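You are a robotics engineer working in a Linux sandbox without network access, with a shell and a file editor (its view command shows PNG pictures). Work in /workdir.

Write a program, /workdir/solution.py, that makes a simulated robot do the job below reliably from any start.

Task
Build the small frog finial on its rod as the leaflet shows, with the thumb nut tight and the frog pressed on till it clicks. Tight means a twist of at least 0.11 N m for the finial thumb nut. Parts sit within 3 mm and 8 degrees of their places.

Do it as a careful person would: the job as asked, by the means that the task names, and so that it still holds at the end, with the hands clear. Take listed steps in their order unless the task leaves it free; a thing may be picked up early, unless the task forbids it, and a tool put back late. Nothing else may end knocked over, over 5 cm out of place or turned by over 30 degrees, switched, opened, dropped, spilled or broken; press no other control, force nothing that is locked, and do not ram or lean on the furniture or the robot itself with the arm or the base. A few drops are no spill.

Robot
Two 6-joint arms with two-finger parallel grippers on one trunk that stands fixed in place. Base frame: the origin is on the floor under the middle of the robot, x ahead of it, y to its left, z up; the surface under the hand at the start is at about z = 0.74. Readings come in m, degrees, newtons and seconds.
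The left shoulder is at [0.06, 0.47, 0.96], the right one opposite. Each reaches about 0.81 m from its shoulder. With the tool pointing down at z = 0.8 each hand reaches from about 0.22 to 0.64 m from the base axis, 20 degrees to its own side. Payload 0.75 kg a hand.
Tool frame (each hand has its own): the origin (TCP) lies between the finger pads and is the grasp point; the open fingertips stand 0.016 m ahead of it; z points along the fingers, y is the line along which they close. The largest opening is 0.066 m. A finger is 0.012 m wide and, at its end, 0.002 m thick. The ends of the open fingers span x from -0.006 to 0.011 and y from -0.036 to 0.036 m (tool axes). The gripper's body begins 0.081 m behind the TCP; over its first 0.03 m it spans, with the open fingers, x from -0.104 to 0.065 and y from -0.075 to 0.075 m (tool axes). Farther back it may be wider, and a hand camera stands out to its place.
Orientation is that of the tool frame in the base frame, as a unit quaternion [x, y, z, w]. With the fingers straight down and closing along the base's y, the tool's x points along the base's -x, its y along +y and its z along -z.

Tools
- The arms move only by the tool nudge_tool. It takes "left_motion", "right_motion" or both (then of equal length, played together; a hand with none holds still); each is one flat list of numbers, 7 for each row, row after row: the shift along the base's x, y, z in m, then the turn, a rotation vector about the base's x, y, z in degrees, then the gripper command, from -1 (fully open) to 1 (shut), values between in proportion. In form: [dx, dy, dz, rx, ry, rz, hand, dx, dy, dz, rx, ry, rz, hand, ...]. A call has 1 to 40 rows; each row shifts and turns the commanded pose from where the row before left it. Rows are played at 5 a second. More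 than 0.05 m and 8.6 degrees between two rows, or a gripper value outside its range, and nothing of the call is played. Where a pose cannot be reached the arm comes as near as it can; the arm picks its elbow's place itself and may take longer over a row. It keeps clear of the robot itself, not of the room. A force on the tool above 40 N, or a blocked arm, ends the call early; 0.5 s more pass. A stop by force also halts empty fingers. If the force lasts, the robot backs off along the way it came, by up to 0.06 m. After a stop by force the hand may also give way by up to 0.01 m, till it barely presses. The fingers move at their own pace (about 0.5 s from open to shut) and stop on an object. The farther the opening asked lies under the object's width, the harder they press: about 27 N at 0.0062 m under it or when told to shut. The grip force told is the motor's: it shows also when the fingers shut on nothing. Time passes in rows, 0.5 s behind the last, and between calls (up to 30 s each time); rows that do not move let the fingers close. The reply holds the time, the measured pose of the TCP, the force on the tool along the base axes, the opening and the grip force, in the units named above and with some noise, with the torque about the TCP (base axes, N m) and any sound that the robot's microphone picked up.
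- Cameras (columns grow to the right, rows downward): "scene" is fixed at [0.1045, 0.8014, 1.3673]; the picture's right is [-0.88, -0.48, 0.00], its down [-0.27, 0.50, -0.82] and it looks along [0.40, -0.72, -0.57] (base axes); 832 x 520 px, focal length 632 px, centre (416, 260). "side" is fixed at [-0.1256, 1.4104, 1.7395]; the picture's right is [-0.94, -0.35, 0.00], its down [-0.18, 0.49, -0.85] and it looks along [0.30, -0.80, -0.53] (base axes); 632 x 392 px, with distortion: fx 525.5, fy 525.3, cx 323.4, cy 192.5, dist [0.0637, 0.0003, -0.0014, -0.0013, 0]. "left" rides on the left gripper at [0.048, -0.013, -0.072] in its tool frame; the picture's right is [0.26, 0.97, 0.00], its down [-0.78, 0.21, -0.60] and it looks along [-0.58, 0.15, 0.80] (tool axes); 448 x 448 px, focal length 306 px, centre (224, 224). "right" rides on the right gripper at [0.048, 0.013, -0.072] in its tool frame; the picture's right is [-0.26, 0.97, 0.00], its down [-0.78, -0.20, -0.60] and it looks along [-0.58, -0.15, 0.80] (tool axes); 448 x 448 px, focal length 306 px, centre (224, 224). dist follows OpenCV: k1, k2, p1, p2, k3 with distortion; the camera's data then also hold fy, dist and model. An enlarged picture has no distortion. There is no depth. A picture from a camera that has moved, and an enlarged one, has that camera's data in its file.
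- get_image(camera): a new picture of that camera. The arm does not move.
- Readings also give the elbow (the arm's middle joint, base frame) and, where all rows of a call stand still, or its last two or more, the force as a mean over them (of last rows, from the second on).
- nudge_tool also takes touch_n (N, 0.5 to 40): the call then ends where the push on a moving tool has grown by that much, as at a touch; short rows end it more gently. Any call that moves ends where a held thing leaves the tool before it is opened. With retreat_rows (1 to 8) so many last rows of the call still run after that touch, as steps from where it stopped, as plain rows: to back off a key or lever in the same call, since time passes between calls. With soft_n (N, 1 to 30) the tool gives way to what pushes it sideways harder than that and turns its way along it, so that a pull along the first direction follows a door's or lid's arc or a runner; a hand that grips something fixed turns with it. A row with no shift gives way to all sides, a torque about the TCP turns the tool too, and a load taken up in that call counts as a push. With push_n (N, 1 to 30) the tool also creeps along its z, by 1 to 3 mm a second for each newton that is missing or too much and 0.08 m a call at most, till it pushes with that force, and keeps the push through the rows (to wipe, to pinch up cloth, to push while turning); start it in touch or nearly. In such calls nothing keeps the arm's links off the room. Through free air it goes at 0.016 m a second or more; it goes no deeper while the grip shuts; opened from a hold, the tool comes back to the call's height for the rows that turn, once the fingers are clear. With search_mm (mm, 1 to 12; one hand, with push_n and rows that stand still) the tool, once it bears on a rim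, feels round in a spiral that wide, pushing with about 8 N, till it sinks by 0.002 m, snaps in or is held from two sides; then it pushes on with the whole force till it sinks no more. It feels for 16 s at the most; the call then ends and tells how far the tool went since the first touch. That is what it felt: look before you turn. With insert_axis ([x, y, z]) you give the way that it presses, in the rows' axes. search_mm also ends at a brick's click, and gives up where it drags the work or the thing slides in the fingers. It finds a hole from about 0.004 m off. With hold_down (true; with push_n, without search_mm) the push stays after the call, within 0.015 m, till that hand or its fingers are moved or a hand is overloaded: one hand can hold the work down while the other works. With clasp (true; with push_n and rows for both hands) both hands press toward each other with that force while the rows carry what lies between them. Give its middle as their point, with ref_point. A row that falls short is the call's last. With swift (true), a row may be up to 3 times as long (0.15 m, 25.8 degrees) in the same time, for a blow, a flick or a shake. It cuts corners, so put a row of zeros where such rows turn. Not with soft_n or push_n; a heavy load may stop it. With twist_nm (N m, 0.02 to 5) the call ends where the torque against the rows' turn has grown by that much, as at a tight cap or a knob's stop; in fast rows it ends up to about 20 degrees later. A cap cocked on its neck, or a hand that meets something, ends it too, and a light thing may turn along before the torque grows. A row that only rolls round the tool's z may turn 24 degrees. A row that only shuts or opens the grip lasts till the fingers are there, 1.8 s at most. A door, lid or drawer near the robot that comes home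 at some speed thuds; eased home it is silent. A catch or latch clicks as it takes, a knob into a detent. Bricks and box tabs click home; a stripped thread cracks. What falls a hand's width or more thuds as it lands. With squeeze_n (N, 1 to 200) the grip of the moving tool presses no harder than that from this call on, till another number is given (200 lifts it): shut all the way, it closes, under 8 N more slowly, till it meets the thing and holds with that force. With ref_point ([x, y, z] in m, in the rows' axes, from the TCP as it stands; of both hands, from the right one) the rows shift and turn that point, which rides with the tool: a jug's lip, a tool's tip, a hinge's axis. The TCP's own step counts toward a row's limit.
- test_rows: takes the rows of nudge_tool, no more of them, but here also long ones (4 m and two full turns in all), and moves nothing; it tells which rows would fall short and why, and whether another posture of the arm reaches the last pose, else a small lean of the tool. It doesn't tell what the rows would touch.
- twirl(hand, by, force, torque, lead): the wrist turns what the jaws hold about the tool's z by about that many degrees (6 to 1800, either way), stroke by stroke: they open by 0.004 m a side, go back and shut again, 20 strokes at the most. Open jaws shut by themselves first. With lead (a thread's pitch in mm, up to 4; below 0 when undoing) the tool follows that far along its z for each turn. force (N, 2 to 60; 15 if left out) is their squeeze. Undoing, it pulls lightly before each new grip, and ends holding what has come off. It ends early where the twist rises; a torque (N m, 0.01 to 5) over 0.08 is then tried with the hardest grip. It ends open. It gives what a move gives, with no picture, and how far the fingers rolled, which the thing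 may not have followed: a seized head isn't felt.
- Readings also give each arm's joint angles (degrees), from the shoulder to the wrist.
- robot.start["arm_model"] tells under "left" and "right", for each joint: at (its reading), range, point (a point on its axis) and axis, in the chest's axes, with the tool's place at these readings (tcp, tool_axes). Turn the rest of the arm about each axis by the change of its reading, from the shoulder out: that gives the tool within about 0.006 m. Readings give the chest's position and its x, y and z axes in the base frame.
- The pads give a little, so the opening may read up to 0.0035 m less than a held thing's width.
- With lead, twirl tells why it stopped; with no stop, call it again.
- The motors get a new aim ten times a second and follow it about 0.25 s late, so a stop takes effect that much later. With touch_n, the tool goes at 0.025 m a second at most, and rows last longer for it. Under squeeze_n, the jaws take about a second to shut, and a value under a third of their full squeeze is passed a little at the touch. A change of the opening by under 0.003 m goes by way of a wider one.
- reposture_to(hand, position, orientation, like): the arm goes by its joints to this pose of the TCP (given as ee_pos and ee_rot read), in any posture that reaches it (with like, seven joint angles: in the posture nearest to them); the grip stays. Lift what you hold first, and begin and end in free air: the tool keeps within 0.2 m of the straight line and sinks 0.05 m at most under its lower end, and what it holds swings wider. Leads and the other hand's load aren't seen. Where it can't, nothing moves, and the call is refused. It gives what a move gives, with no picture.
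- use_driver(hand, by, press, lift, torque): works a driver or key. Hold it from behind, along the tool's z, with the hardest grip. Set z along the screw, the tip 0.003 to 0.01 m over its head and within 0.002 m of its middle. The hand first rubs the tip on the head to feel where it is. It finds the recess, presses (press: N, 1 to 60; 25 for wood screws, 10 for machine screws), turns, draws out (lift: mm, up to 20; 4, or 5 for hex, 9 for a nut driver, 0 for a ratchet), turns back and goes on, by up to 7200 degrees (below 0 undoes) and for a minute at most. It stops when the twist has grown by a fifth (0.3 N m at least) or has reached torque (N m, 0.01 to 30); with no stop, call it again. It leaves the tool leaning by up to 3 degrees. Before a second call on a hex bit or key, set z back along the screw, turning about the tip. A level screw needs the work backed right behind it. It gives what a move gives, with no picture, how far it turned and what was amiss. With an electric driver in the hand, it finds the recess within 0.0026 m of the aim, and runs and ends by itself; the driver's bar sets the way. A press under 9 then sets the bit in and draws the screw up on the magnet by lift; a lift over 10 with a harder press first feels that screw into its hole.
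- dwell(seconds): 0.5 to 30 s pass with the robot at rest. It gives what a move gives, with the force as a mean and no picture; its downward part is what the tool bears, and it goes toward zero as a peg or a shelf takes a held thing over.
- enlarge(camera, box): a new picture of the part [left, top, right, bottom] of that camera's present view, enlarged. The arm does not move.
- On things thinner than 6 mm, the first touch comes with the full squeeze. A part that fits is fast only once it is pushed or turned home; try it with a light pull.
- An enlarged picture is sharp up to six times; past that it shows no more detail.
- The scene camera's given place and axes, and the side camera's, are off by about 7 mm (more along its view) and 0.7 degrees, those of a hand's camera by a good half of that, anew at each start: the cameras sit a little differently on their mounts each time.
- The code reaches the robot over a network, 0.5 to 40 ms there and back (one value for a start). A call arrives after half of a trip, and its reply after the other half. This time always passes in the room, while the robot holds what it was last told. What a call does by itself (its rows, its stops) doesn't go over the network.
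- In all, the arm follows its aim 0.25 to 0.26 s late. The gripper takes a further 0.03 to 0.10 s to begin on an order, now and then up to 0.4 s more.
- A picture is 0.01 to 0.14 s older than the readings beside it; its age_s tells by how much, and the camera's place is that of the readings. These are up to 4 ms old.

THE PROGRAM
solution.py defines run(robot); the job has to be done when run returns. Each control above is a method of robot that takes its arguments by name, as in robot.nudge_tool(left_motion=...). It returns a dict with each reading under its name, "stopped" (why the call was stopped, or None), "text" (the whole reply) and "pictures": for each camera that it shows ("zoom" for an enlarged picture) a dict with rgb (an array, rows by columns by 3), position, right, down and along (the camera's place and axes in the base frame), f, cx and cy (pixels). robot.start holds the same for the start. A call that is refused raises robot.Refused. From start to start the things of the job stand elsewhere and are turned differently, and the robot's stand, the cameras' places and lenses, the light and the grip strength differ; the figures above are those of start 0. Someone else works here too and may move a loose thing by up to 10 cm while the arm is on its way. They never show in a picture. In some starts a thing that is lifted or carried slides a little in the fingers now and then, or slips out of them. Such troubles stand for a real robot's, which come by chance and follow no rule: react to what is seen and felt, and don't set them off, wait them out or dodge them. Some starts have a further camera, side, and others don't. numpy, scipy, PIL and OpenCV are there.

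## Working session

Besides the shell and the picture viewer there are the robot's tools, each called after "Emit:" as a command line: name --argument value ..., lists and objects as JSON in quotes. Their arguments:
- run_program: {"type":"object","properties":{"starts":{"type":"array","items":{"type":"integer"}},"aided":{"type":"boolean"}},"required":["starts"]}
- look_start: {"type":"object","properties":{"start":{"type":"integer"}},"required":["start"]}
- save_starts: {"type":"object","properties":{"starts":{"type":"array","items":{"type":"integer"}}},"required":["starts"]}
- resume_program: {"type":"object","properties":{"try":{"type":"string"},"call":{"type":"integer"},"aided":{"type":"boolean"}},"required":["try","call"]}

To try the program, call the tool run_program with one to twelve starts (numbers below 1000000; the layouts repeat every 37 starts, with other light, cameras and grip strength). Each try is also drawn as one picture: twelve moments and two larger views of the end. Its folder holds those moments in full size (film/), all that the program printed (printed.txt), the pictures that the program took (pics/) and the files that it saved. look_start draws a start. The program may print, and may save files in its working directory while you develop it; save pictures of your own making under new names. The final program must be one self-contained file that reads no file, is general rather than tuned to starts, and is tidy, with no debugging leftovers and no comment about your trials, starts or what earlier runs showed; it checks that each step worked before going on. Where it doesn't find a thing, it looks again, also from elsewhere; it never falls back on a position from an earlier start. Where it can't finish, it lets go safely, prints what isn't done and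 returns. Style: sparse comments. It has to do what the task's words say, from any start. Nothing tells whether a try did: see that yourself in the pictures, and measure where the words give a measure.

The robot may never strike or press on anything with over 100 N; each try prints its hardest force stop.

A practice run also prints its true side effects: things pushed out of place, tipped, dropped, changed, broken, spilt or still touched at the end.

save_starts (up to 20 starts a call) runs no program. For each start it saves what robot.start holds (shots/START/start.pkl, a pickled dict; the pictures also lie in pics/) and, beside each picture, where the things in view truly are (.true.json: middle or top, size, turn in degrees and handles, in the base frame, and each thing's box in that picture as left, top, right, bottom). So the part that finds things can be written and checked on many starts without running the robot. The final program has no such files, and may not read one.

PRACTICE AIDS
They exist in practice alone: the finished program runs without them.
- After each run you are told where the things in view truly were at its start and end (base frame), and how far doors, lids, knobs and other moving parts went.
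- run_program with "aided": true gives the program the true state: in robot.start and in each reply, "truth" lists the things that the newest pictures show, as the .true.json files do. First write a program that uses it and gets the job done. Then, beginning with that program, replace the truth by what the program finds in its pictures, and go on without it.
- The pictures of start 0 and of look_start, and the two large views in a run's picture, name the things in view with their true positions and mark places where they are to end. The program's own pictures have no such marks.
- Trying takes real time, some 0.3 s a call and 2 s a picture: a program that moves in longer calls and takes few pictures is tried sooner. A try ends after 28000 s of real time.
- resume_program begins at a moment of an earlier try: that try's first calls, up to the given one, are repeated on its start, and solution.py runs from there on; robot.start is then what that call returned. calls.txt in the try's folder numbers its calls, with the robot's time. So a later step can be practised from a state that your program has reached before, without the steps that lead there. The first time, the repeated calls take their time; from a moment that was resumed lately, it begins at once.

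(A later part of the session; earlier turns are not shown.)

```bash
cd /workdir; cat src/f_parts.py src/g_fit.py src/h_room.py src/i_find.py
```

```text
ANGLES = np.linspace(0, 2 * np.pi, 72, endpoint=False)


def ring(radius, z):
    return np.c_[radius * np.cos(ANGLES), radius * np.sin(ANGLES), np.full(len(ANGLES), z)]


def within(polygon, uv):
    """How far the points lie inside a convex polygon (below zero: outside)."""
    edge = unit(np.roll(polygon, -1, 0) - polygon)
    depth = edge[:, 0] * (uv[:, None, 1] - polygon[:, 1]) - edge[:, 1] * (uv[:, None, 0] - polygon[:, 0])
    return depth.min(1)


def hull(uv):
    return cv2.convexHull(uv.astype(np.float32), returnPoints=False)[:, 0]


def finger_polygons(view):
    if not hasattr(view, "fingers"):
        view.fingers = []
        for side in (1, -1):
            uv = view.project(np.vstack([finger_corners(view.gap, side, b) for b in (0, 0.06)]), view.arm.eye)
            view.fingers.append(uv[hull(uv)])
    return view.fingers


def in_sight(view, uv, margin=2.0):
    seen = view.inside(uv, margin + 1)
    for polygon in finger_polygons(view) + view.covers:
        seen &= within(polygon, uv) < -margin * view.f / 306
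    return seen


def shadow(shape, T, view):
    uv = view.project(apply(T, shape.cloud))
    return uv[hull(uv)]


class Turned:
    """A turned part: convex pieces, each a list of (radius, height) in mm, with a bore of that radius."""

    def __init__(self, name, colour, bore, *pieces):
        self.name, self.colour, self.bore = name, colour, bore / 1000
        pieces = [np.array(piece) / 1000 for piece in pieces]
        self.radius, self.height = np.vstack(pieces).max(0)
        self.pieces = [np.vstack([ring(*rz) for rz in piece]) for piece in pieces]
        self.cloud = np.vstack(self.pieces)

    def outline(self, T, view, count=100):
        """Points on the silhouette, in the part's frame, and their outward normals in the picture."""
        polygons, found = [], []
        for piece in self.pieces:
            uv = view.project(apply(T, piece))
            corners = hull(uv)
            polygons.append(uv[corners])
            corners = np.r_[corners, corners[0]]
            way = np.r_[0, np.cumsum(norm(np.diff(uv[corners], axis=0), axis=1))]
            at = (np.arange(count) + 0.5) / count * way[-1]
            points = np.array([np.interp(at, way, piece[corners, k]) for k in range(3)]).T
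            uv = view.project(apply(T, points))
            found.append((points, unit(np.roll(uv, -1, 0) - np.roll(uv, 1, 0)) @ [[0, -1], [1, 0]], uv))
        for k, (points, normals, uv) in enumerate(found):
            free = np.all([within(p, uv) < 0 for j, p in enumerate(polygons) if j != k] + [np.ones(count, bool)], 0)
            found[k] = points[free], normals[free]
        return tuple(np.vstack(column) for column in zip(*found))

    def rim(self, T, view):
        """The same for the bore's upper rim."""
        points = ring(self.bore, self.height)[::2]
        uv = view.project(apply(T, points))
        normals = unit(np.roll(uv, -1, 0) - np.roll(uv, 1, 0)) @ [[0, -1], [1, 0]]
        normals *= np.sign(((uv.mean(0) - uv) * normals).sum(1))[:, None]
        facing = unit(view.T[:3, 3] - apply(T, [0, 0, self.height])) @ T[:3, 2]
        keep = len(points) if self.bore and facing > 0.3 else 0
        return points[:keep], normals[:keep]

    def edges(self, T, view):
        return tuple(np.vstack(column) for column in zip(self.outline(T, view), self.rim(T, view)))


class Figure:
    """A mirror-symmetric figure of rounded limbs, each from one ball (x, y, z, radius in mm) to another."""

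    def __init__(self, name, colour, *limbs):
        self.name, self.colour, self.bore = name, colour, 0.0
        half = np.vstack([np.linspace(limb[:4], limb[4:], 7) for limb in limbs]) / 1000
        balls = np.vstack([half, half * [1, -1, 1, 1]])
        self.centres, self.radii = balls[:, :3], balls[:, 3]
        spokes = unit(np.array(list(itertools.product((-1, 0, 1), repeat=3))))
        self.cloud = (self.centres[::3, None] + self.radii[::3, None, None] * spokes).reshape(-1, 3)
        self.cloud[:, 2] = np.maximum(self.cloud[:, 2], 0)
        self.radius, self.height = norm(self.cloud[:, :2], axis=1).max(), self.cloud[:, 2].max()

    def edges(self, T, view):
        camera = apply(inv(T), view.T[:3, 3])
        sight = unit(self.centres - camera)
        u = unit(np.cross(sight, [0.3, 0.5, 0.1]))
        out = u[:, None] * np.cos(ANGLES[::3, None]) + np.cross(sight, u)[:, None] * np.sin(ANGLES[::3, None])
        points = (self.centres[:, None] + self.radii[:, None, None] * out).reshape(-1, 3)
        gap = norm(self.centres - camera, axis=1) ** 2 - (unit(points - camera) @ (self.centres - camera).T) ** 2
        free = np.all(gap > (self.radii - 0.00005) ** 2, 1) & (points[:, 2] > 0)
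        points, out = points[free], out.reshape(-1, 3)[free]
        uv = view.project(apply(T, points))
        kept = np.unique(np.round(uv * norm(camera) / view.f / 0.0016), axis=0, return_index=True)[1]
        return points[kept], unit(view.project(apply(T, points + 0.0002 * out)) - uv)[kept]


SPHERE = [(np.sqrt(28 ** 2 - (z - 25) ** 2), z) for z in 25 + 28 * np.sin(np.linspace(-1.104, 1.104, 17))]
PLINTH = Turned("plinth disc", "cream", 4.5, [(28, 0), (29, 1), (29, 8.4), (27.6, 9.8), (24.3, 12)])
SPOOL = Turned("waisted spool", "green", 4.5, [(22, 0), (23, 1), (23, 5), (14.5, 11)],
               [(13.2, 11), (13.2, 19)], [(14.5, 19), (23, 25), (23, 29), (22, 30)])
BEAD = Turned("bead ring", "blue", 4.5, [(14, 0), (17, 1.7), (18, 3.3), (18, 6.7), (17, 8.3), (14, 10)])
CUP = Turned("flared cup", "orange", 4.5, [(15, 0), (22, 7), (22, 15), (21, 16)])
BALL = Turned("finial ball", "green", 4.5, SPHERE)
COLLAR = Turned("neck collar", "cream", 4.5, [(16, 0), (17, 1), (17, 9), (12, 14)])
NUT = Turned("thumb nut", "brass", 4.2, [(12.3, 0), (13.3, 1), (13.3, 10), (12, 11)])
PAD = Turned("lily pad", "teal", 3.5, [(24, 0), (29, 2), (29, 7.5), (27.5, 8.7), (20, 9)])
FOOT = Turned("foot", "green", 0, [(53, 0), (54.8, 1.8), (54.8, 11), (52.6, 12.7)],
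              [(4, 20), (4, 156), (3, 158)], [(3, 158), (3, 182.7), (1.7, 184.6)])
FROG = Figure("frog", "green",
              (-7.5, -0.5, 10.2, 13.0, 2.8, 0.7, 21.5, 12.2), (3.6, 0.4, 27.5, 10.7, 14.5, 0.0, 29.3, 6.5),
              (8.5, 5.0, 32.9, 4.4, 8.1, 6.9, 36.0, 4.6), (-13.8, 10.9, 7.0, 6.9, -0.9, 17.7, 10.6, 5.5),
              (-0.2, 18.3, 9.9, 3.8, -10.4, 16.6, 3.0, 4.0), (-9.5, 17.4, 2.4, 2.8, 5.2, 19.9, 1.6, 2.4),
              (7.6, 9.6, 19.1, 4.8, 13.4, 10.7, 5.5, 3.0), (13.7, 12.0, 2.0, 1.2, 20.2, 15.0, 1.5, 1.6),
              (14.5, 10.0, 2.6, 1.2, 19.9, 11.0, 1.4, 1.9), (13.7, 9.0, 2.0, 1.0, 20.4, 6.9, 1.5, 1.4),
              (-9.8, 0.0, 7.7, 10.0, -12.5, 9.2, 8.0, 7.8), (4.9, 0.4, 17.2, 9.3, 5.7, 6.1, 19.2, 7.7))


CONTRAST = np.array([[0.35, 0.35, 0.35], [1, -1, 0], [0, -1, 1]], np.float32).T


def contour(shape, T, view):
    points, normals = shape.edges(T, view)
    seen = in_sight(view, view.project(apply(T, points)))
    return points[seen], normals[seen]


def search_shape(shape, T, views, span):
    """The shift of T within span, along each axis, that lays the shape's contour best on edges."""
    step = 1.6 * min(norm(v.T[:3, 3] - T[:3, 3]) / v.f for v in views)
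    axes = [np.linspace(-s, s, 2 * int(min(s / step, 30 if span[2] == 0 else 10)) + 1) for s in span]
    shifts = np.array(np.meshgrid(*[a - a.mean() for a in axes])).reshape(3, -1).T
    score = -0.5 * np.sum(np.square(shifts / (np.array(span) + 1e-9)), 1)
    for view in views:
        points, normals = contour(shape, T, view)
        if len(points):
            uv = view.project(apply(T, points[::2]) + shifts[:, None])
            across, along = (norm(sample(view.soft, uv + d) - sample(view.soft, uv - d), axis=2)
                             for d in (1.5 * normals[::2], 1.5 * normals[::2] @ [[0, 1], [-1, 0]]))
            score += ((across - along) / (across + along + 0.12)).sum(1)
    return pose(T[:3, 3] + shifts[score.argmax()], T[:3, :3])


def nearest_edges(view, uv, normals, reach):
    """Offset along each normal to the likeliest edge, and that edge's clearness from 0 to 1."""
    steps = np.arange(-reach - 1, reach + 1.1, 0.25)
    profile = sample(view.rgb, uv[:, None] + steps[:, None] * normals[:, None])
    slope = norm((profile[:, 6:] - profile[:, :-6]) @ CONTRAST, axis=2) / (profile.mean((1, 2))[:, None] + 15)
    slope = cv2.GaussianBlur(slope, (7, 1), 1.5)
    low, peak, high, steps = slope[:, :-2], slope[:, 1:-1], slope[:, 2:], steps[4:-4]
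    clear = np.where((peak > low) & (peak >= high), peak ** 2 / (peak ** 2 + 0.07 ** 2), 0)
    best = np.arange(len(uv)), np.argmax(clear * peak ** 0.3 * np.exp(-np.square(steps / reach)), 1)
    fine = 0.125 * (high - low)[best] / np.maximum((2 * peak - low - high)[best], 1e-6)
    return steps[best[1]] + np.clip(fine, -0.25, 0.25), clear[best]


def fit_shape(shape, T, views, spread, span=None):
    """Pose of the shape by its edges, moved from T as far as spread allows; and the share of edges met."""
    first, spread = T, np.maximum(spread, 1e-7)
    if span is not None:
        T = search_shape(shape, T, views, span)
    for reach in (4, 3, 3, 2, 2, 2):
        rows = []
        for view in views:
            points, normals = contour(shape, T, view)
            if len(points):
                uv = view.project(apply(T, points))
                J = [((view.project(apply(moved(T, e), points)) - uv) * normals).sum(1) / 1e-5 for e in np.eye(6) * 1e-5]
                rows.append(np.column_stack([*J, *nearest_edges(view, uv, normals, reach)]))
        if sum(map(len, rows)) < 20:
            return T, 0.0
        rows = np.vstack(rows)
        J, offset, clear = rows[:, :6] * spread, rows[:, 6], rows[:, 7]
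        gone, x = difference(T, first) / spread, np.zeros(6)
        for _ in range(4):
            w = clear / (1 + np.square((offset - J @ x) / (0.3 * reach))) ** 2
            x = np.linalg.solve(J.T @ (J * w[:, None]) + np.eye(6), J.T @ (w * offset) - gone)
        T = moved(T, x * spread)
    return T, float(np.mean(clear * np.exp(-np.square(offset - J @ x))))


def block(*spans):
    axes = [np.linspace(a, b, int((b - a) / 0.015) + 2) for a, b in spans]
    return np.array(np.meshgrid(*axes)).reshape(3, -1).T


PALM = np.vstack([block((-0.03, 0.03), (-0.075, 0.075), (-0.11, -0.081)),
                  block((-0.112, -0.03), (-0.024, 0.024), (-0.125, -0.092)),
                  block((0.03, 0.07), (-0.035, 0.035), (-0.1, -0.067))])
LINK_RADIUS = 0.038


def apart(points, posts):
    """Least distance of the points from upright cylinders given as x, y, radius, top."""
    side = norm(points[:, None, :2] - posts[:, :2], axis=2) - posts[:, 2]
    return np.hypot(np.maximum(side, 0), np.maximum(points[:, None, 2] - posts[:, 3], 0)).min()


def room(arm, T, gap, posts, load=None):
    """How far the arm, with its tool at T, and what it holds stay from the posts, the board and the leaflet."""
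    fingers = [finger_corners(gap, side, back) for side in (1, -1) for back in np.arange(0, 0.09, 0.012)]
    fingers = apply(T, np.vstack(fingers + ([] if load is None else [load])))
    palm, wrist = apply(T, PALM), apply(T, [0, 0, -HAND])
    q = arm.joints_for(T)
    elbow = arm.shoulder() + UPPER * (about(2, q[0]) @ about(1, q[1] + KINK))[:, 2]
    links = np.vstack([np.linspace(apply(T, [0, 0, -0.13]), wrist, 5), np.linspace(wrist, elbow, 16)])
    leaflet = np.min(0.2 + 0.5 * (palm[:, 2] - BOARD_Z) - palm[:, 0])
    return min(apart(fingers, posts), apart(palm, posts) - 0.005, apart(links, posts) - LINK_RADIUS,
               palm[:, 2].min() - BOARD_Z, leaflet)


def strain(arm, T):
    """A cost that grows as the joints near their limits, and is infinite beyond them."""
    q = arm.joints_for(T)
    spare = np.minimum(q - LIMITS[0], LIMITS[1] - q)
    return np.inf if spare.min() < 0 else np.sum(np.maximum(1 - spare / 0.2, 0) ** 2) + 0.1 * abs(q[3]) + 0.05 * abs(q[5])


def overhead(arm, T, height):
    """T at that height or more, drawn towards the shoulder until it is in reach."""
    T = raised(T, max(height - T[2, 3], 0))
    back = unit((arm.shoulder() - T[:3, 3]) * [1, 1, 0])
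    for _ in range(30):
        if arm.joints_for(T)[2] > LIMITS[0, 2] + 0.1:
            break
        T = pose(T[:3, 3] + 0.01 * back, T[:3, :3])
    return T


def route(arm, goal, posts, load=None):
    """Poses to pass on a free way to the goal."""
    start, gap = arm.tool(), arm.value("finger_gap")
    need = min(0.025, *(room(arm, T, gap, posts, load) - 0.004 for T in (start, goal)))
    best = -1, None
    for height in (0.0, 0.88, 1.0, 1.04):
        a, b = overhead(arm, start, height), overhead(arm, goal, height)
        heading = arm.heading((a[:3, 3] + b[:3, 3]) / 2)
        home = pose(np.r_[(arm.shoulder() + about(2, heading) @ [0.38, 0, 0])[:2], max(height, 0.9)], tool_axes(heading))
        for via in ([a], [b], [a, b], [a, home, b]):
            stops = [start] + [T for T in via if min(norm(T - start), norm(T - goal)) > 0.001] + [goal]
            path = [q for T0, T1 in zip(stops, stops[1:]) for q in arm.path(T0, T1, 0.15)[1:]]
            if np.all((np.array(path) > LIMITS[0] - 0.1) & (np.array(path) < LIMITS[1] + 0.03)):
                free = min(room(arm, arm.tool(q), gap, posts, load) for q in path)
                if free >= need:
                    return stops[1:]
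                best = max(best, (free, stops[1:]), key=lambda option: option[0])
    if best[0] < 0.5 * need:
        raise Trouble(f"no free way was found for the {arm.name} arm")
    return best[1]


def centre_board(arm, views):
    """The grid repeats, so shift the arm's frame by whole cells until the board's grey fills its outline."""
    views = [view for view in views if view.fixed]
    if not views:
        raise Trouble(f"the {arm.name} hand did not make out the board")
    x, y = np.mgrid[-0.32:0.321:0.01, -0.545:0.546:0.01]
    points = np.c_[x.ravel(), y.ravel(), np.full(x.size, BOARD_Z)]
    votes, looks = np.zeros(x.size), np.zeros(x.size)
    for view in views:
        uv = view.project(points)
        seen = in_sight(view, uv, 8) & (norm(points - view.T[:3, 3], axis=1) < 0.6)
        off = norm(tint(sample(view.logs, uv) - view.grey), axis=1)
        votes += seen * np.clip((0.13 - off) / 0.05, -1, 1)
        looks += seen
    shifts = CELL * np.array(list(itertools.product(range(-3, 4), range(-4, 5))))
    scores = [np.sum((votes / np.maximum(looks, 1))[np.all(np.abs(points[:, :2] - s) < BOARD_HALF, 1)]) for s in shifts]
    shift = shifts[np.argmax(scores)]
    arm.errors = arm.errors - np.r_[shift, np.zeros(16)]
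    for view in views:
        view.T = pose(view.T[:3, 3] - np.r_[shift, 0], view.T[:3, :3])
    note("board", shift, np.sort(scores)[-3:])
```

```bash
cd /workdir; cat src/j_job.py; cat dev/common.py dev/b.sh dev/r.sh
```

```text
ORDER = [PLINTH, SPOOL, BEAD, CUP, BALL, COLLAR, NUT, PAD, FROG]
SEAT = dict(zip(ORDER, BOARD_Z + 0.02 + np.cumsum([0] + [part.height for part in ORDER[:-1]])))
ROD_TOP = BOARD_Z + FOOT.height
GRIP_LEVEL = {SPOOL: 0.027, CUP: 0.011, BALL: 0.025, FROG: 0.0106}
PAD_POINT = np.array([0.003, 0.0, 0.0095])
OPEN = 0.066
STATIONS = [(-0.16, 0.1, 0.0, 0.0), (-0.16, 0.33, 0.0, 0.0), (-0.05, 0.2, 1.2, 0.0),
            (-0.02, 0.26, 0.3, -0.2), (-0.04, 0.1, -0.4, 0.0), (-0.08, 0.26, -1.3, 0.3)]
TILTS = np.radians(np.arange(0, 46, 2.5))


def grip_on(part, place, heading, tilt):
    """The tool's pose with its pads on the part's widest band and its fingertips just off the board."""
    axes = tool_axes(heading, tilt)
    level = max(GRIP_LEVEL.get(part, 0), 0.001 + 0.0051 * (np.cos(tilt) + np.sin(tilt)))
    return pose(apply(place, [-0.0009 * (part is FROG), 0, level]) - axes @ PAD_POINT, axes)


def opening(part):
    return min(2 * part.radius + 0.016, OPEN)


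class Job:
    def __init__(self, robot):
        self.rig = Rig(robot)
        self.arms = list(self.rig.arms.values())
        self.places, self.built = {}, []

    def posts(self, *but):
        posts = [(*T[:2, 3], part.radius, T[2, 3] + part.height) for part, T in self.places.items()
                 if part is not FOOT and part not in but]
        if FOOT in self.places:
            axis = self.places[FOOT][:2, 3]
            posts += [(*axis, FOOT.radius, SEAT[PLINTH])] + [(*axis, 0.004, ROD_TOP)] * (FOOT not in but)
            posts += [(*axis, part.radius, SEAT[part] + part.height) for part in self.built if FOOT not in but]
            return np.array(posts)
        return np.array([(0, 0, 1, ROD_TOP)])

    def travel(self, arm, goal, load=None, but=()):
        for other in self.arms:
            if other is not arm:
                self.park(other)
        for T in route(arm, goal, self.posts(*but), load):
            stop = arm.glide(T)
            if stop:
                raise Trouble(f"the {arm.name} arm was stopped on its way: {stop}")

    def park(self, arm):
        point = arm.shoulder() + [0.27, -0.03 * arm.side, 0.1]
        if norm(arm.tool()[:3, 3] - point) > 0.04:
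            for T in route(arm, pose(point, tool_axes(arm.heading(point))), self.posts()):
                arm.glide(T)

    def survey(self, arm, stations):
        views = []
        for x, y, heading, tilt in stations:
            T = pose([x, y * arm.side, 1.01], tool_axes(heading * arm.side, tilt))
            self.travel(arm, overhead(arm, T, 0))
            views.append(arm.look())
        return views

    def get_bearings(self):
        """Tie both arms to the board, and their cameras to their fingers."""
        for arm in self.arms:
            arm.locate(arm.view(self.rig.robot.start["pictures"][arm.name]))
        views = []
        for arm in self.arms:
            own = self.survey(arm, STATIONS[:3])
            centre_board(arm, own)
            own += self.survey(arm, STATIONS[3:])
            centre_board(arm, own)
            calibrate_fingers(arm, own)
            views += own
        return views

    def on_rod(self, z, yaw=0.0):
        return pose([*self.places[FOOT][:2, 3], z], about(2, yaw))

    def lowest(self, part, tilt):
        """How far down the rod the part can be carried before the rod's tip nears the palm."""
        grip = grip_on(part, np.eye(4), 0, tilt)
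        return max(SEAT[part], ROD_TOP - apply(grip, PAD_POINT)[2] - (0.074 + PAD_POINT[2]) / np.cos(tilt))

    def threading(self, part, arm, tilt):
        """Cost and heading of the best way to bring the part over the rod with that tilt."""
        ahead = arm.heading(self.on_rod(0)[:3, 3])
        return min((sum(strain(arm, grip_on(part, self.on_rod(z), heading, tilt))
                        for z in (ROD_TOP + 0.012, self.lowest(part, tilt))), heading)
                   for heading in ahead + np.radians([0, -20, 20, -40, 40]))

    def gripping(self, part, place, arm, tilt, headings):
        """Cost and heading of the best grip from the board with that tilt."""
        best, posts = (np.inf, 0.0), self.posts(part)
        for heading in headings:
            T = grip_on(part, place, heading, tilt)
            cost = strain(arm, T)
            if cost < best[0]:
                cost += strain(arm, raised(T, 0.065))
            if cost < best[0]:
                free = room(arm, T, opening(part), posts)
                cost += np.inf if free < 0.006 else 3 * max(1 - free / 0.025, 0) ** 2
                best = min(best, (cost, heading))
        return best

    def headings(self, part, place, arm):
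        if part is FROG:
            return turn_of(place[:3, :3])[2] + np.array([0, np.pi])
        return arm.heading(place[:3, 3]) + np.radians(np.arange(-165, 166, 15))

    def plan(self, part, place):
        """Cost, arm, tilt and heading of the best grip from which the part can go straight onto the rod."""
        best = np.inf, None, 0.0, 0.0
        for arm, tilt in itertools.product(self.arms, TILTS[TILTS < 0.62]):
            cost = 3 * tilt
            if cost < best[0]:
                cost += self.threading(part, arm, tilt)[0]
            if cost < best[0]:
                more, heading = self.gripping(part, place, arm, tilt, self.headings(part, place, arm))
                if cost + more < best[0]:
                    best = cost + more, arm, tilt, heading
        return best

    def refit(self, part, view, span=0.008):
        """Update the part's place on the board from a close view; False where it is not there."""
        T, share = fit_shape(part, self.places[part], [view], [span, span, 0, 0, 0, 0.2 * (part is FROG)], [span, span, 0])
        note("refit", part.name, view, part, T, share, difference(T, self.places[part]) * 1e3)
        if share > 0.42:
            self.places[part] = T
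        return share > 0.42

    def pick(self, part, arm, tilt, heading):
        """Returns the part's pose in the tool frame, or None where it was not got."""
        def grip():
            return grip_on(part, self.places[part], heading, tilt)

        self.travel(arm, raised(grip(), 0.065))
        if not self.refit(part, arm.look()):
            return None
        arm.grip = 1 - 2 * opening(part) / OPEN
        above = part.height + 0.006 - (apply(grip(), TIP)[2] - BOARD_Z)
        arm.glide(raised(grip(), above), 0.06)
        if not self.refit(part, arm.look(), 0.004):
            return None
        arm.settle(raised(grip(), above), across=0.0012, along=0.004, tries=3)
        arm.glide(raised(grip(), 0.004), 0.03)
        miss = arm.settle(grip(), PAD_POINT, across=0.0015, along=0.0012, tries=3)
        place = self.places[part]
        arm.set_gap(0)
        held = inv(arm.tool()) @ place
        held[1, 3] = 0
        note("gripped", miss * 1e3, arm.value("finger_gap"))
        arm.glide(raised(grip(), 0.065), 0.08)
        return self.in_hand(part, arm, held, arm.look())

    def in_hand(self, part, arm, held, view):
        tool = view.T @ inv(arm.eye)
        T, share = fit_shape(part, tool @ held, [view], [0.003] * 3 + [0.03] * 3, [0.005] * 3)
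        note("in hand", part.name, view, part, T, share, difference(T, tool @ held) * 1e3)
        view.covers.append(shadow(part, T, view))
        return inv(tool) @ T if share > 0.45 else None

    def over_rod(self, held, axes, z):
        """The tool's pose near those axes that has the held part upright on the rod's axis at height z."""
        axes = turn(np.cross(axes @ held[:3, 2], UP)) @ axes
        return pose(self.on_rod(z)[:3, 3] - axes @ held[:3, 3], axes)

    def look_at(self, arm, point, distance):
        """A view with that point just beyond the fingertips in the picture."""
        sight = arm.eye[:3, 3] + distance * unit(TIP - arm.eye[:3, 3])
        options = []
        for tilt, swing in itertools.product(np.arange(0, 1.2, 0.1), (0, -0.4, 0.4)):
            axes = tool_axes(arm.heading(point) + swing, tilt)
            T = pose(point - axes @ sight, axes)
            tight = max(1 - room(arm, T, OPEN, self.posts()) / 0.03, 0)
            options.append((strain(arm, T) + 10 * tight + 0.5 * abs(tilt - 0.2), len(options), T))
        self.travel(arm, min(options)[2])
        return arm.look()

    def see_foot(self, arm):
        view = self.look_at(arm, self.on_rod(BOARD_Z + 0.06)[:3, 3], 0.28)
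        view.covers += [shadow(part, self.on_rod(SEAT[part]), view) for part in self.built]
        self.refit(FOOT, view)
        view.covers = []
        return view

    def thread(self, part, arm, tilt, held):
        axes = tool_axes(self.threading(part, arm, tilt)[1], tilt)
        self.travel(arm, self.over_rod(held, axes, ROD_TOP + 0.022), apply(held, part.cloud[::5]))
        held = self.in_hand(part, arm, held, arm.look())
        for attempt in range(4):
            for z in (0.022, 0.013, 0.006):
                arm.glide(self.over_rod(held, axes, ROD_TOP + z), 0.04)
                note("   hover", (arm.tool() @ held - self.on_rod(ROD_TOP))[:3, 3] * 1e3)
            miss = arm.settle(self.over_rod(held, axes, ROD_TOP + 0.004), held[:3, 3], across=0.0006, along=0.003, tries=3)
            view = arm.look()
            held = self.in_hand(part, arm, held, view)
            note("   hover", (arm.tool() @ held - self.on_rod(ROD_TOP))[:3, 3] * 1e3)
            if norm((arm.tool() @ held - self.on_rod(0))[:2, 3]) < 0.001:
                break
        return axes, held

import pickle
np.set_printoptions(suppress=True,linewidth=170,precision=2)
KEEP=[]
def keep(tag,v,**k):
    KEEP.append(dict(tag=tag,rgb=v.rgb.astype(np.uint8),f=v.f,c=v.c,T=v.T,gap=v.gap,arm=v.arm.name,fixed=v.fixed,grey=v.grey,eye=v.arm.eye,mount=v.arm.mount,tools={n:a.tool() for n,a in v.arm.rig.arms.items()},**k)); return v
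def dump(): pickle.dump(KEEP,open('keep.pkl','wb')); pickle.dump(LOG,open('log.pkl','wb'))
def park0(a):
    a.glide(pose([*a.tool()[:2,3],max(1.02,a.tool()[2,3])],a.tool()[:3,:3]))
    p=a.shoulder()+[.27,-.05*a.side,.1]; a.glide(pose(p,tool_axes(a.heading(p))))
def boot(robot):
    rig=Rig(robot)
    truth={t['name']:t for t in robot.start['truth']}
    B=np.array(truth['finial project board']['centre'])*[1,1,0]
    for a in rig.arms.values():
        a.origin=B.copy(); v=a.view(robot.start['pictures'][a.name]); a.locate(v); keep('start',v)
    for a in rig.arms.values(): park0(a)
    for a in rig.arms.values():
        vs=[]
        for p,hd,tilt,roll in (((-.13,.25,1.05),0,0,0),((-.13,.05,1.05),0,0,0),((-.1,.15,1.0),-.8,.3,0),((-.05,.1,1.0),-.7,0,-.8),((0,.25,1.0),-.5,-.2,1.2)):
            a.glide(pose(np.multiply(p,[1,a.side,1]),tool_axes(hd*a.side,tilt,roll*a.side))); vs.append(keep('survey',a.look()))
        print('fingers',calibrate_fingers(a,vs),a.errors[12:])
        park0(a)
    yaw=np.mean([a.errors[5] for a in rig.arms.values()])
    rig.toW=lambda c: about(2,yaw)@(np.array(c)-B)
    rig.truth=truth
    return rig
def aim(a,target,dist,heading,tilt,roll=0):
    R=tool_axes(heading,tilt,roll); return pose(np.asarray(target)-R@(a.eye[:3,3]+a.eye[:3,2]*dist),R)

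def settle(a,T,n=4,tol=.0008):
    for i in range(n):
        a.glide(T); e=difference(a.tool(),T)
        if norm(e[:2])<tol and abs(e[2])<2*tol: break
    return e*1e3
def up(T,dz): return moved(T,np.r_[0,0,dz,0,0,0])
def grasp_pose(a,xy,tipz,tilt,roll=0):
    R=tool_axes(a.heading(xy),tilt,roll); return pose(np.r_[xy[:2],BOARD_Z+tipz]-R@TIP,R)
TIPZ={'plinth disc':.002,'waisted spool':.02,'bead ring':.0015,'flared cup':.004,'finial ball':.019,'neck collar':.002,'lily pad':.0015,'finial thumb nut':.002,'little frog':.003}
def from_dir(a,target,dist,azimuth,polar):
    """camera looks at target along azimuth, polar angle from straight down"""
    R=tool_axes(azimuth,polar-0.64)@about(2,0.26*a.side)
    return pose(np.asarray(target)-R@(a.eye[:3,3]+a.eye[:3,2]*dist),R)
def bodyclear(T,rod):
    P=apply(T,[[x,y,z] for x in(-.104,-.05,0,.075) for y in(-.075,0,.075) for z in(-.06,-.11,-.2)]+[[0,0,0]])
    d=norm(P[:,:2]-rod[:2],axis=1); return np.min(np.where(P[:,2]<.97,d,1))
_call=Rig.call
def call2(self,control,**k):
    r=_call(self,control,**k)
    if hasattr(self,'truth'):
        for t in r.get('truth') or []: self.truth[t['name']]=t
    return r
Rig.call=call2
def say(a,tag):
    s=a.rig.state; extra=[l for l in s['text'].split('\n') if not l.startswith(('left_','right_','chest','time','left joints','right joints'))]
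    print(tag,'t',s['time'],'tcp',a.tool()[:3,3]*1e3,'lag',difference(a.reading(),a.command)[:3]*1e3,'F',s.get(a.name+'_mean force',a.value('wrist_force')),'M',a.value('wrist_torque'),'gap',a.value('finger_gap'),a.value('grasp_force'),s['stopped'],extra)
def cmd(a,d,n=1,rest=2,**o):
    return a.play([moved(a.command,np.r_[d,0,0,0]*(k+1)/n) for k in range(n)],rest,**o)

def zoom(self, points, margin=0.15):
    uv = View.project(self.last_view, points, self.camera_at(self.q()))
    size = self.last_view.size
    half = np.clip(np.ptp(uv, axis=0).max() * (0.5 + margin), size[0] / 12, size[0] / 2)
    middle = np.clip((uv.min(0) + uv.max(0)) / 2, half, size - half)
    box = [int(v) for v in np.r_[middle - half, middle + half]]
    return self.view(self.rig.robot.enlarge(camera=self.name, box=box)["pictures"]["zoom"])

Arm.zoom=zoom
NOTES=[]
def note(tag,*a):
    out=[]
    for i,x in enumerate(a):
        if isinstance(x,View):
            keep(tag,x,part=a[i+1].name,P=a[i+2],covers=x.covers); out.append(f'[{len(KEEP)-1} {"fix" if x.fixed else "NOFIX"} {np.round(getattr(x,"miss",[np.zeros(6)])[0][:3]*1e3,1)}]')
        elif isinstance(x,(Turned,Figure)) or (isinstance(x,np.ndarray) and x.shape==(4,4)): pass
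        elif isinstance(x,(float,np.floating)): out.append(round(float(x),4))
        else: out.append(x)
    print(tag,*out)
TRUE={'plinth disc':PLINTH,'waisted spool':SPOOL,'bead ring':BEAD,'flared cup':CUP,'finial ball':BALL,'neck collar':COLLAR,'finial thumb nut':NUT,'lily pad':PAD,'weighted finial foot':FOOT,'little frog':FROG}
def tplace(J,P):
    t=J.rig.truth[next(n for n in TRUE if TRUE[n] is P)]
    return pose([*J.rig.toW(t['centre'])[:2],BOARD_Z],about(2,np.radians(t['yaw']-90)))
def bootjob(robot):
    J=Job(Counter(robot)); J.scene=robot.start['pictures']['scene']; J.rig.truth={t['name']:t for t in robot.start['truth']}
    for v in J.get_bearings(): keep('survey',v)
    B=np.array(J.rig.truth['finial project board']['centre'])*[1,1,0]; yaw=np.mean([a.errors[5] for a in J.arms]); J.B=B
    J.rig.toW=lambda c: about(2,yaw)@(np.array(c)-B)
    for a in J.arms: print(a.name,'board centre error',(a.shoulder()-J.rig.toW(a.kin.shoulder))*1e3,a.fixes)
    for P in TRUE.values(): J.places[P]=tplace(J,P)
    return J
def shot(J,z0,z1):
    v=View(J.scene); B=J.B; c=J.places[FOOT][:3,3]*[1,1,0]+B
    uv=v.project([c+[0,0,z0],c+[0,0,z1]]); m=uv.mean(0); h=max(np.ptp(uv,axis=0).max()*.6,45)
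    r=J.rig.robot.enlarge(camera='scene',box=[int(x) for x in np.clip(np.r_[m-[h*1.6,h],m+[h*1.6,h]],0,[832,520,832,520])])
_play=Arm.play
VERB=[0]; LOG=[]
def play2(self,poses,rest=0,**o):
    t=self.rig.state['time']; poses=list(poses); stop=_play(self,poses,rest,**o); r=self.rig.state; LOG.append((self.name,self.way.copy(),self.kin.joints(self.command),self.q(),self.value('joint angles'),len(poses),self.grip))
    d=difference(self.reading(),self.command)
    extra=[l for l in r['text'].split('\n') if not l.startswith(('left_','right_','chest','time','left joints','right joints'))]
    if VERB[0] or stop or extra or norm(d[:3])>.04: print('      play',self.name[0],len(poses)+rest,round(r['time']-t,1),d[:3]*1e3,np.degrees(d[3:]),'q',np.degrees(self.q()).round(1),'cmd',np.degrees(self.kin.joints(self.command)).round(1),extra,stop)
    return stop
Arm.play=play2
import base64
PN={p.name:p for p in ORDER+[FOOT]}
class Counter:
    def __init__(s,r,n=0): s.r=r; s.n=n; s.start=r.start; s.Refused=r.Refused
    def __getattr__(s,k):
        f=getattr(s.r,k)
        def g(**a):
            s.n+=1; return f(**a)
        return g
def ckpt(J,name,**extra):
    A={n:{k:v for k,v in a.__dict__.items() if k not in('rig','kin','last_view')}|{'sh':a.kin.shoulder} for n,a in J.rig.arms.items()}
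    st={k:v for k,v in J.rig.state.items() if k not in('pictures',)}
    d=dict(arms=A,places={p.name:T for p,T in J.places.items()},built=[p.name for p in J.built],B=getattr(J,'B',None),n=J.rig.robot.n,state=st,truth=getattr(J.rig,'truth',{}),scene={k:v for k,v in J.scene.items() if k!='rgb'},extra=extra)
    pickle.dump(d,open(name+'.pkl','wb')); print('CKPT',name,'call',J.rig.robot.n)
def restore(robot,d):
    robot=Counter(robot,d['n']); J=Job.__new__(Job); J.rig=rig=Rig.__new__(Rig); rig.robot=robot; rig.state=d['state']|dict(robot.start); rig.arms={}
    for n,x in d['arms'].items():
        a=Arm.__new__(Arm); a.way=np.zeros(6); a.bias=np.zeros(6); a.__dict__.update(x); a.rig=rig; a.kin=Kinematics(x['sh']); rig.arms[n]=a
    J.arms=list(rig.arms.values()); J.places={PN[k]:T for k,T in d['places'].items()}; J.built=[PN[k] for k in d['built']]; J.B=d['B']; rig.truth=d['truth']; J.scene=d['scene']|{'rgb':np.zeros((520,832,3))}
    yaw=np.mean([a.errors[5] for a in J.arms]); rig.toW=lambda c: about(2,yaw)@(np.array(c)-J.B)
    return J,d['extra']
#!/bin/bash
# build solution.py from src + optional test script
cd /workdir; cat src/*.py "$@" > solution.py; python3 -m py_compile solution.py
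#!/bin/bash
# build a resume test: r.sh ckpt.pkl test.py
cd /workdir; python3 - "$1" <<'P' > tmp/ck.py
import sys,base64,pickle
b=open(sys.argv[1],'rb').read(); print('CK=pickle.loads(base64.b64decode(%r))'%base64.b64encode(b)); print('resume at call',pickle.loads(b)['n'],file=sys.stderr)
P
dev/b.sh dev/common.py tmp/ck.py "${@:2}"
```

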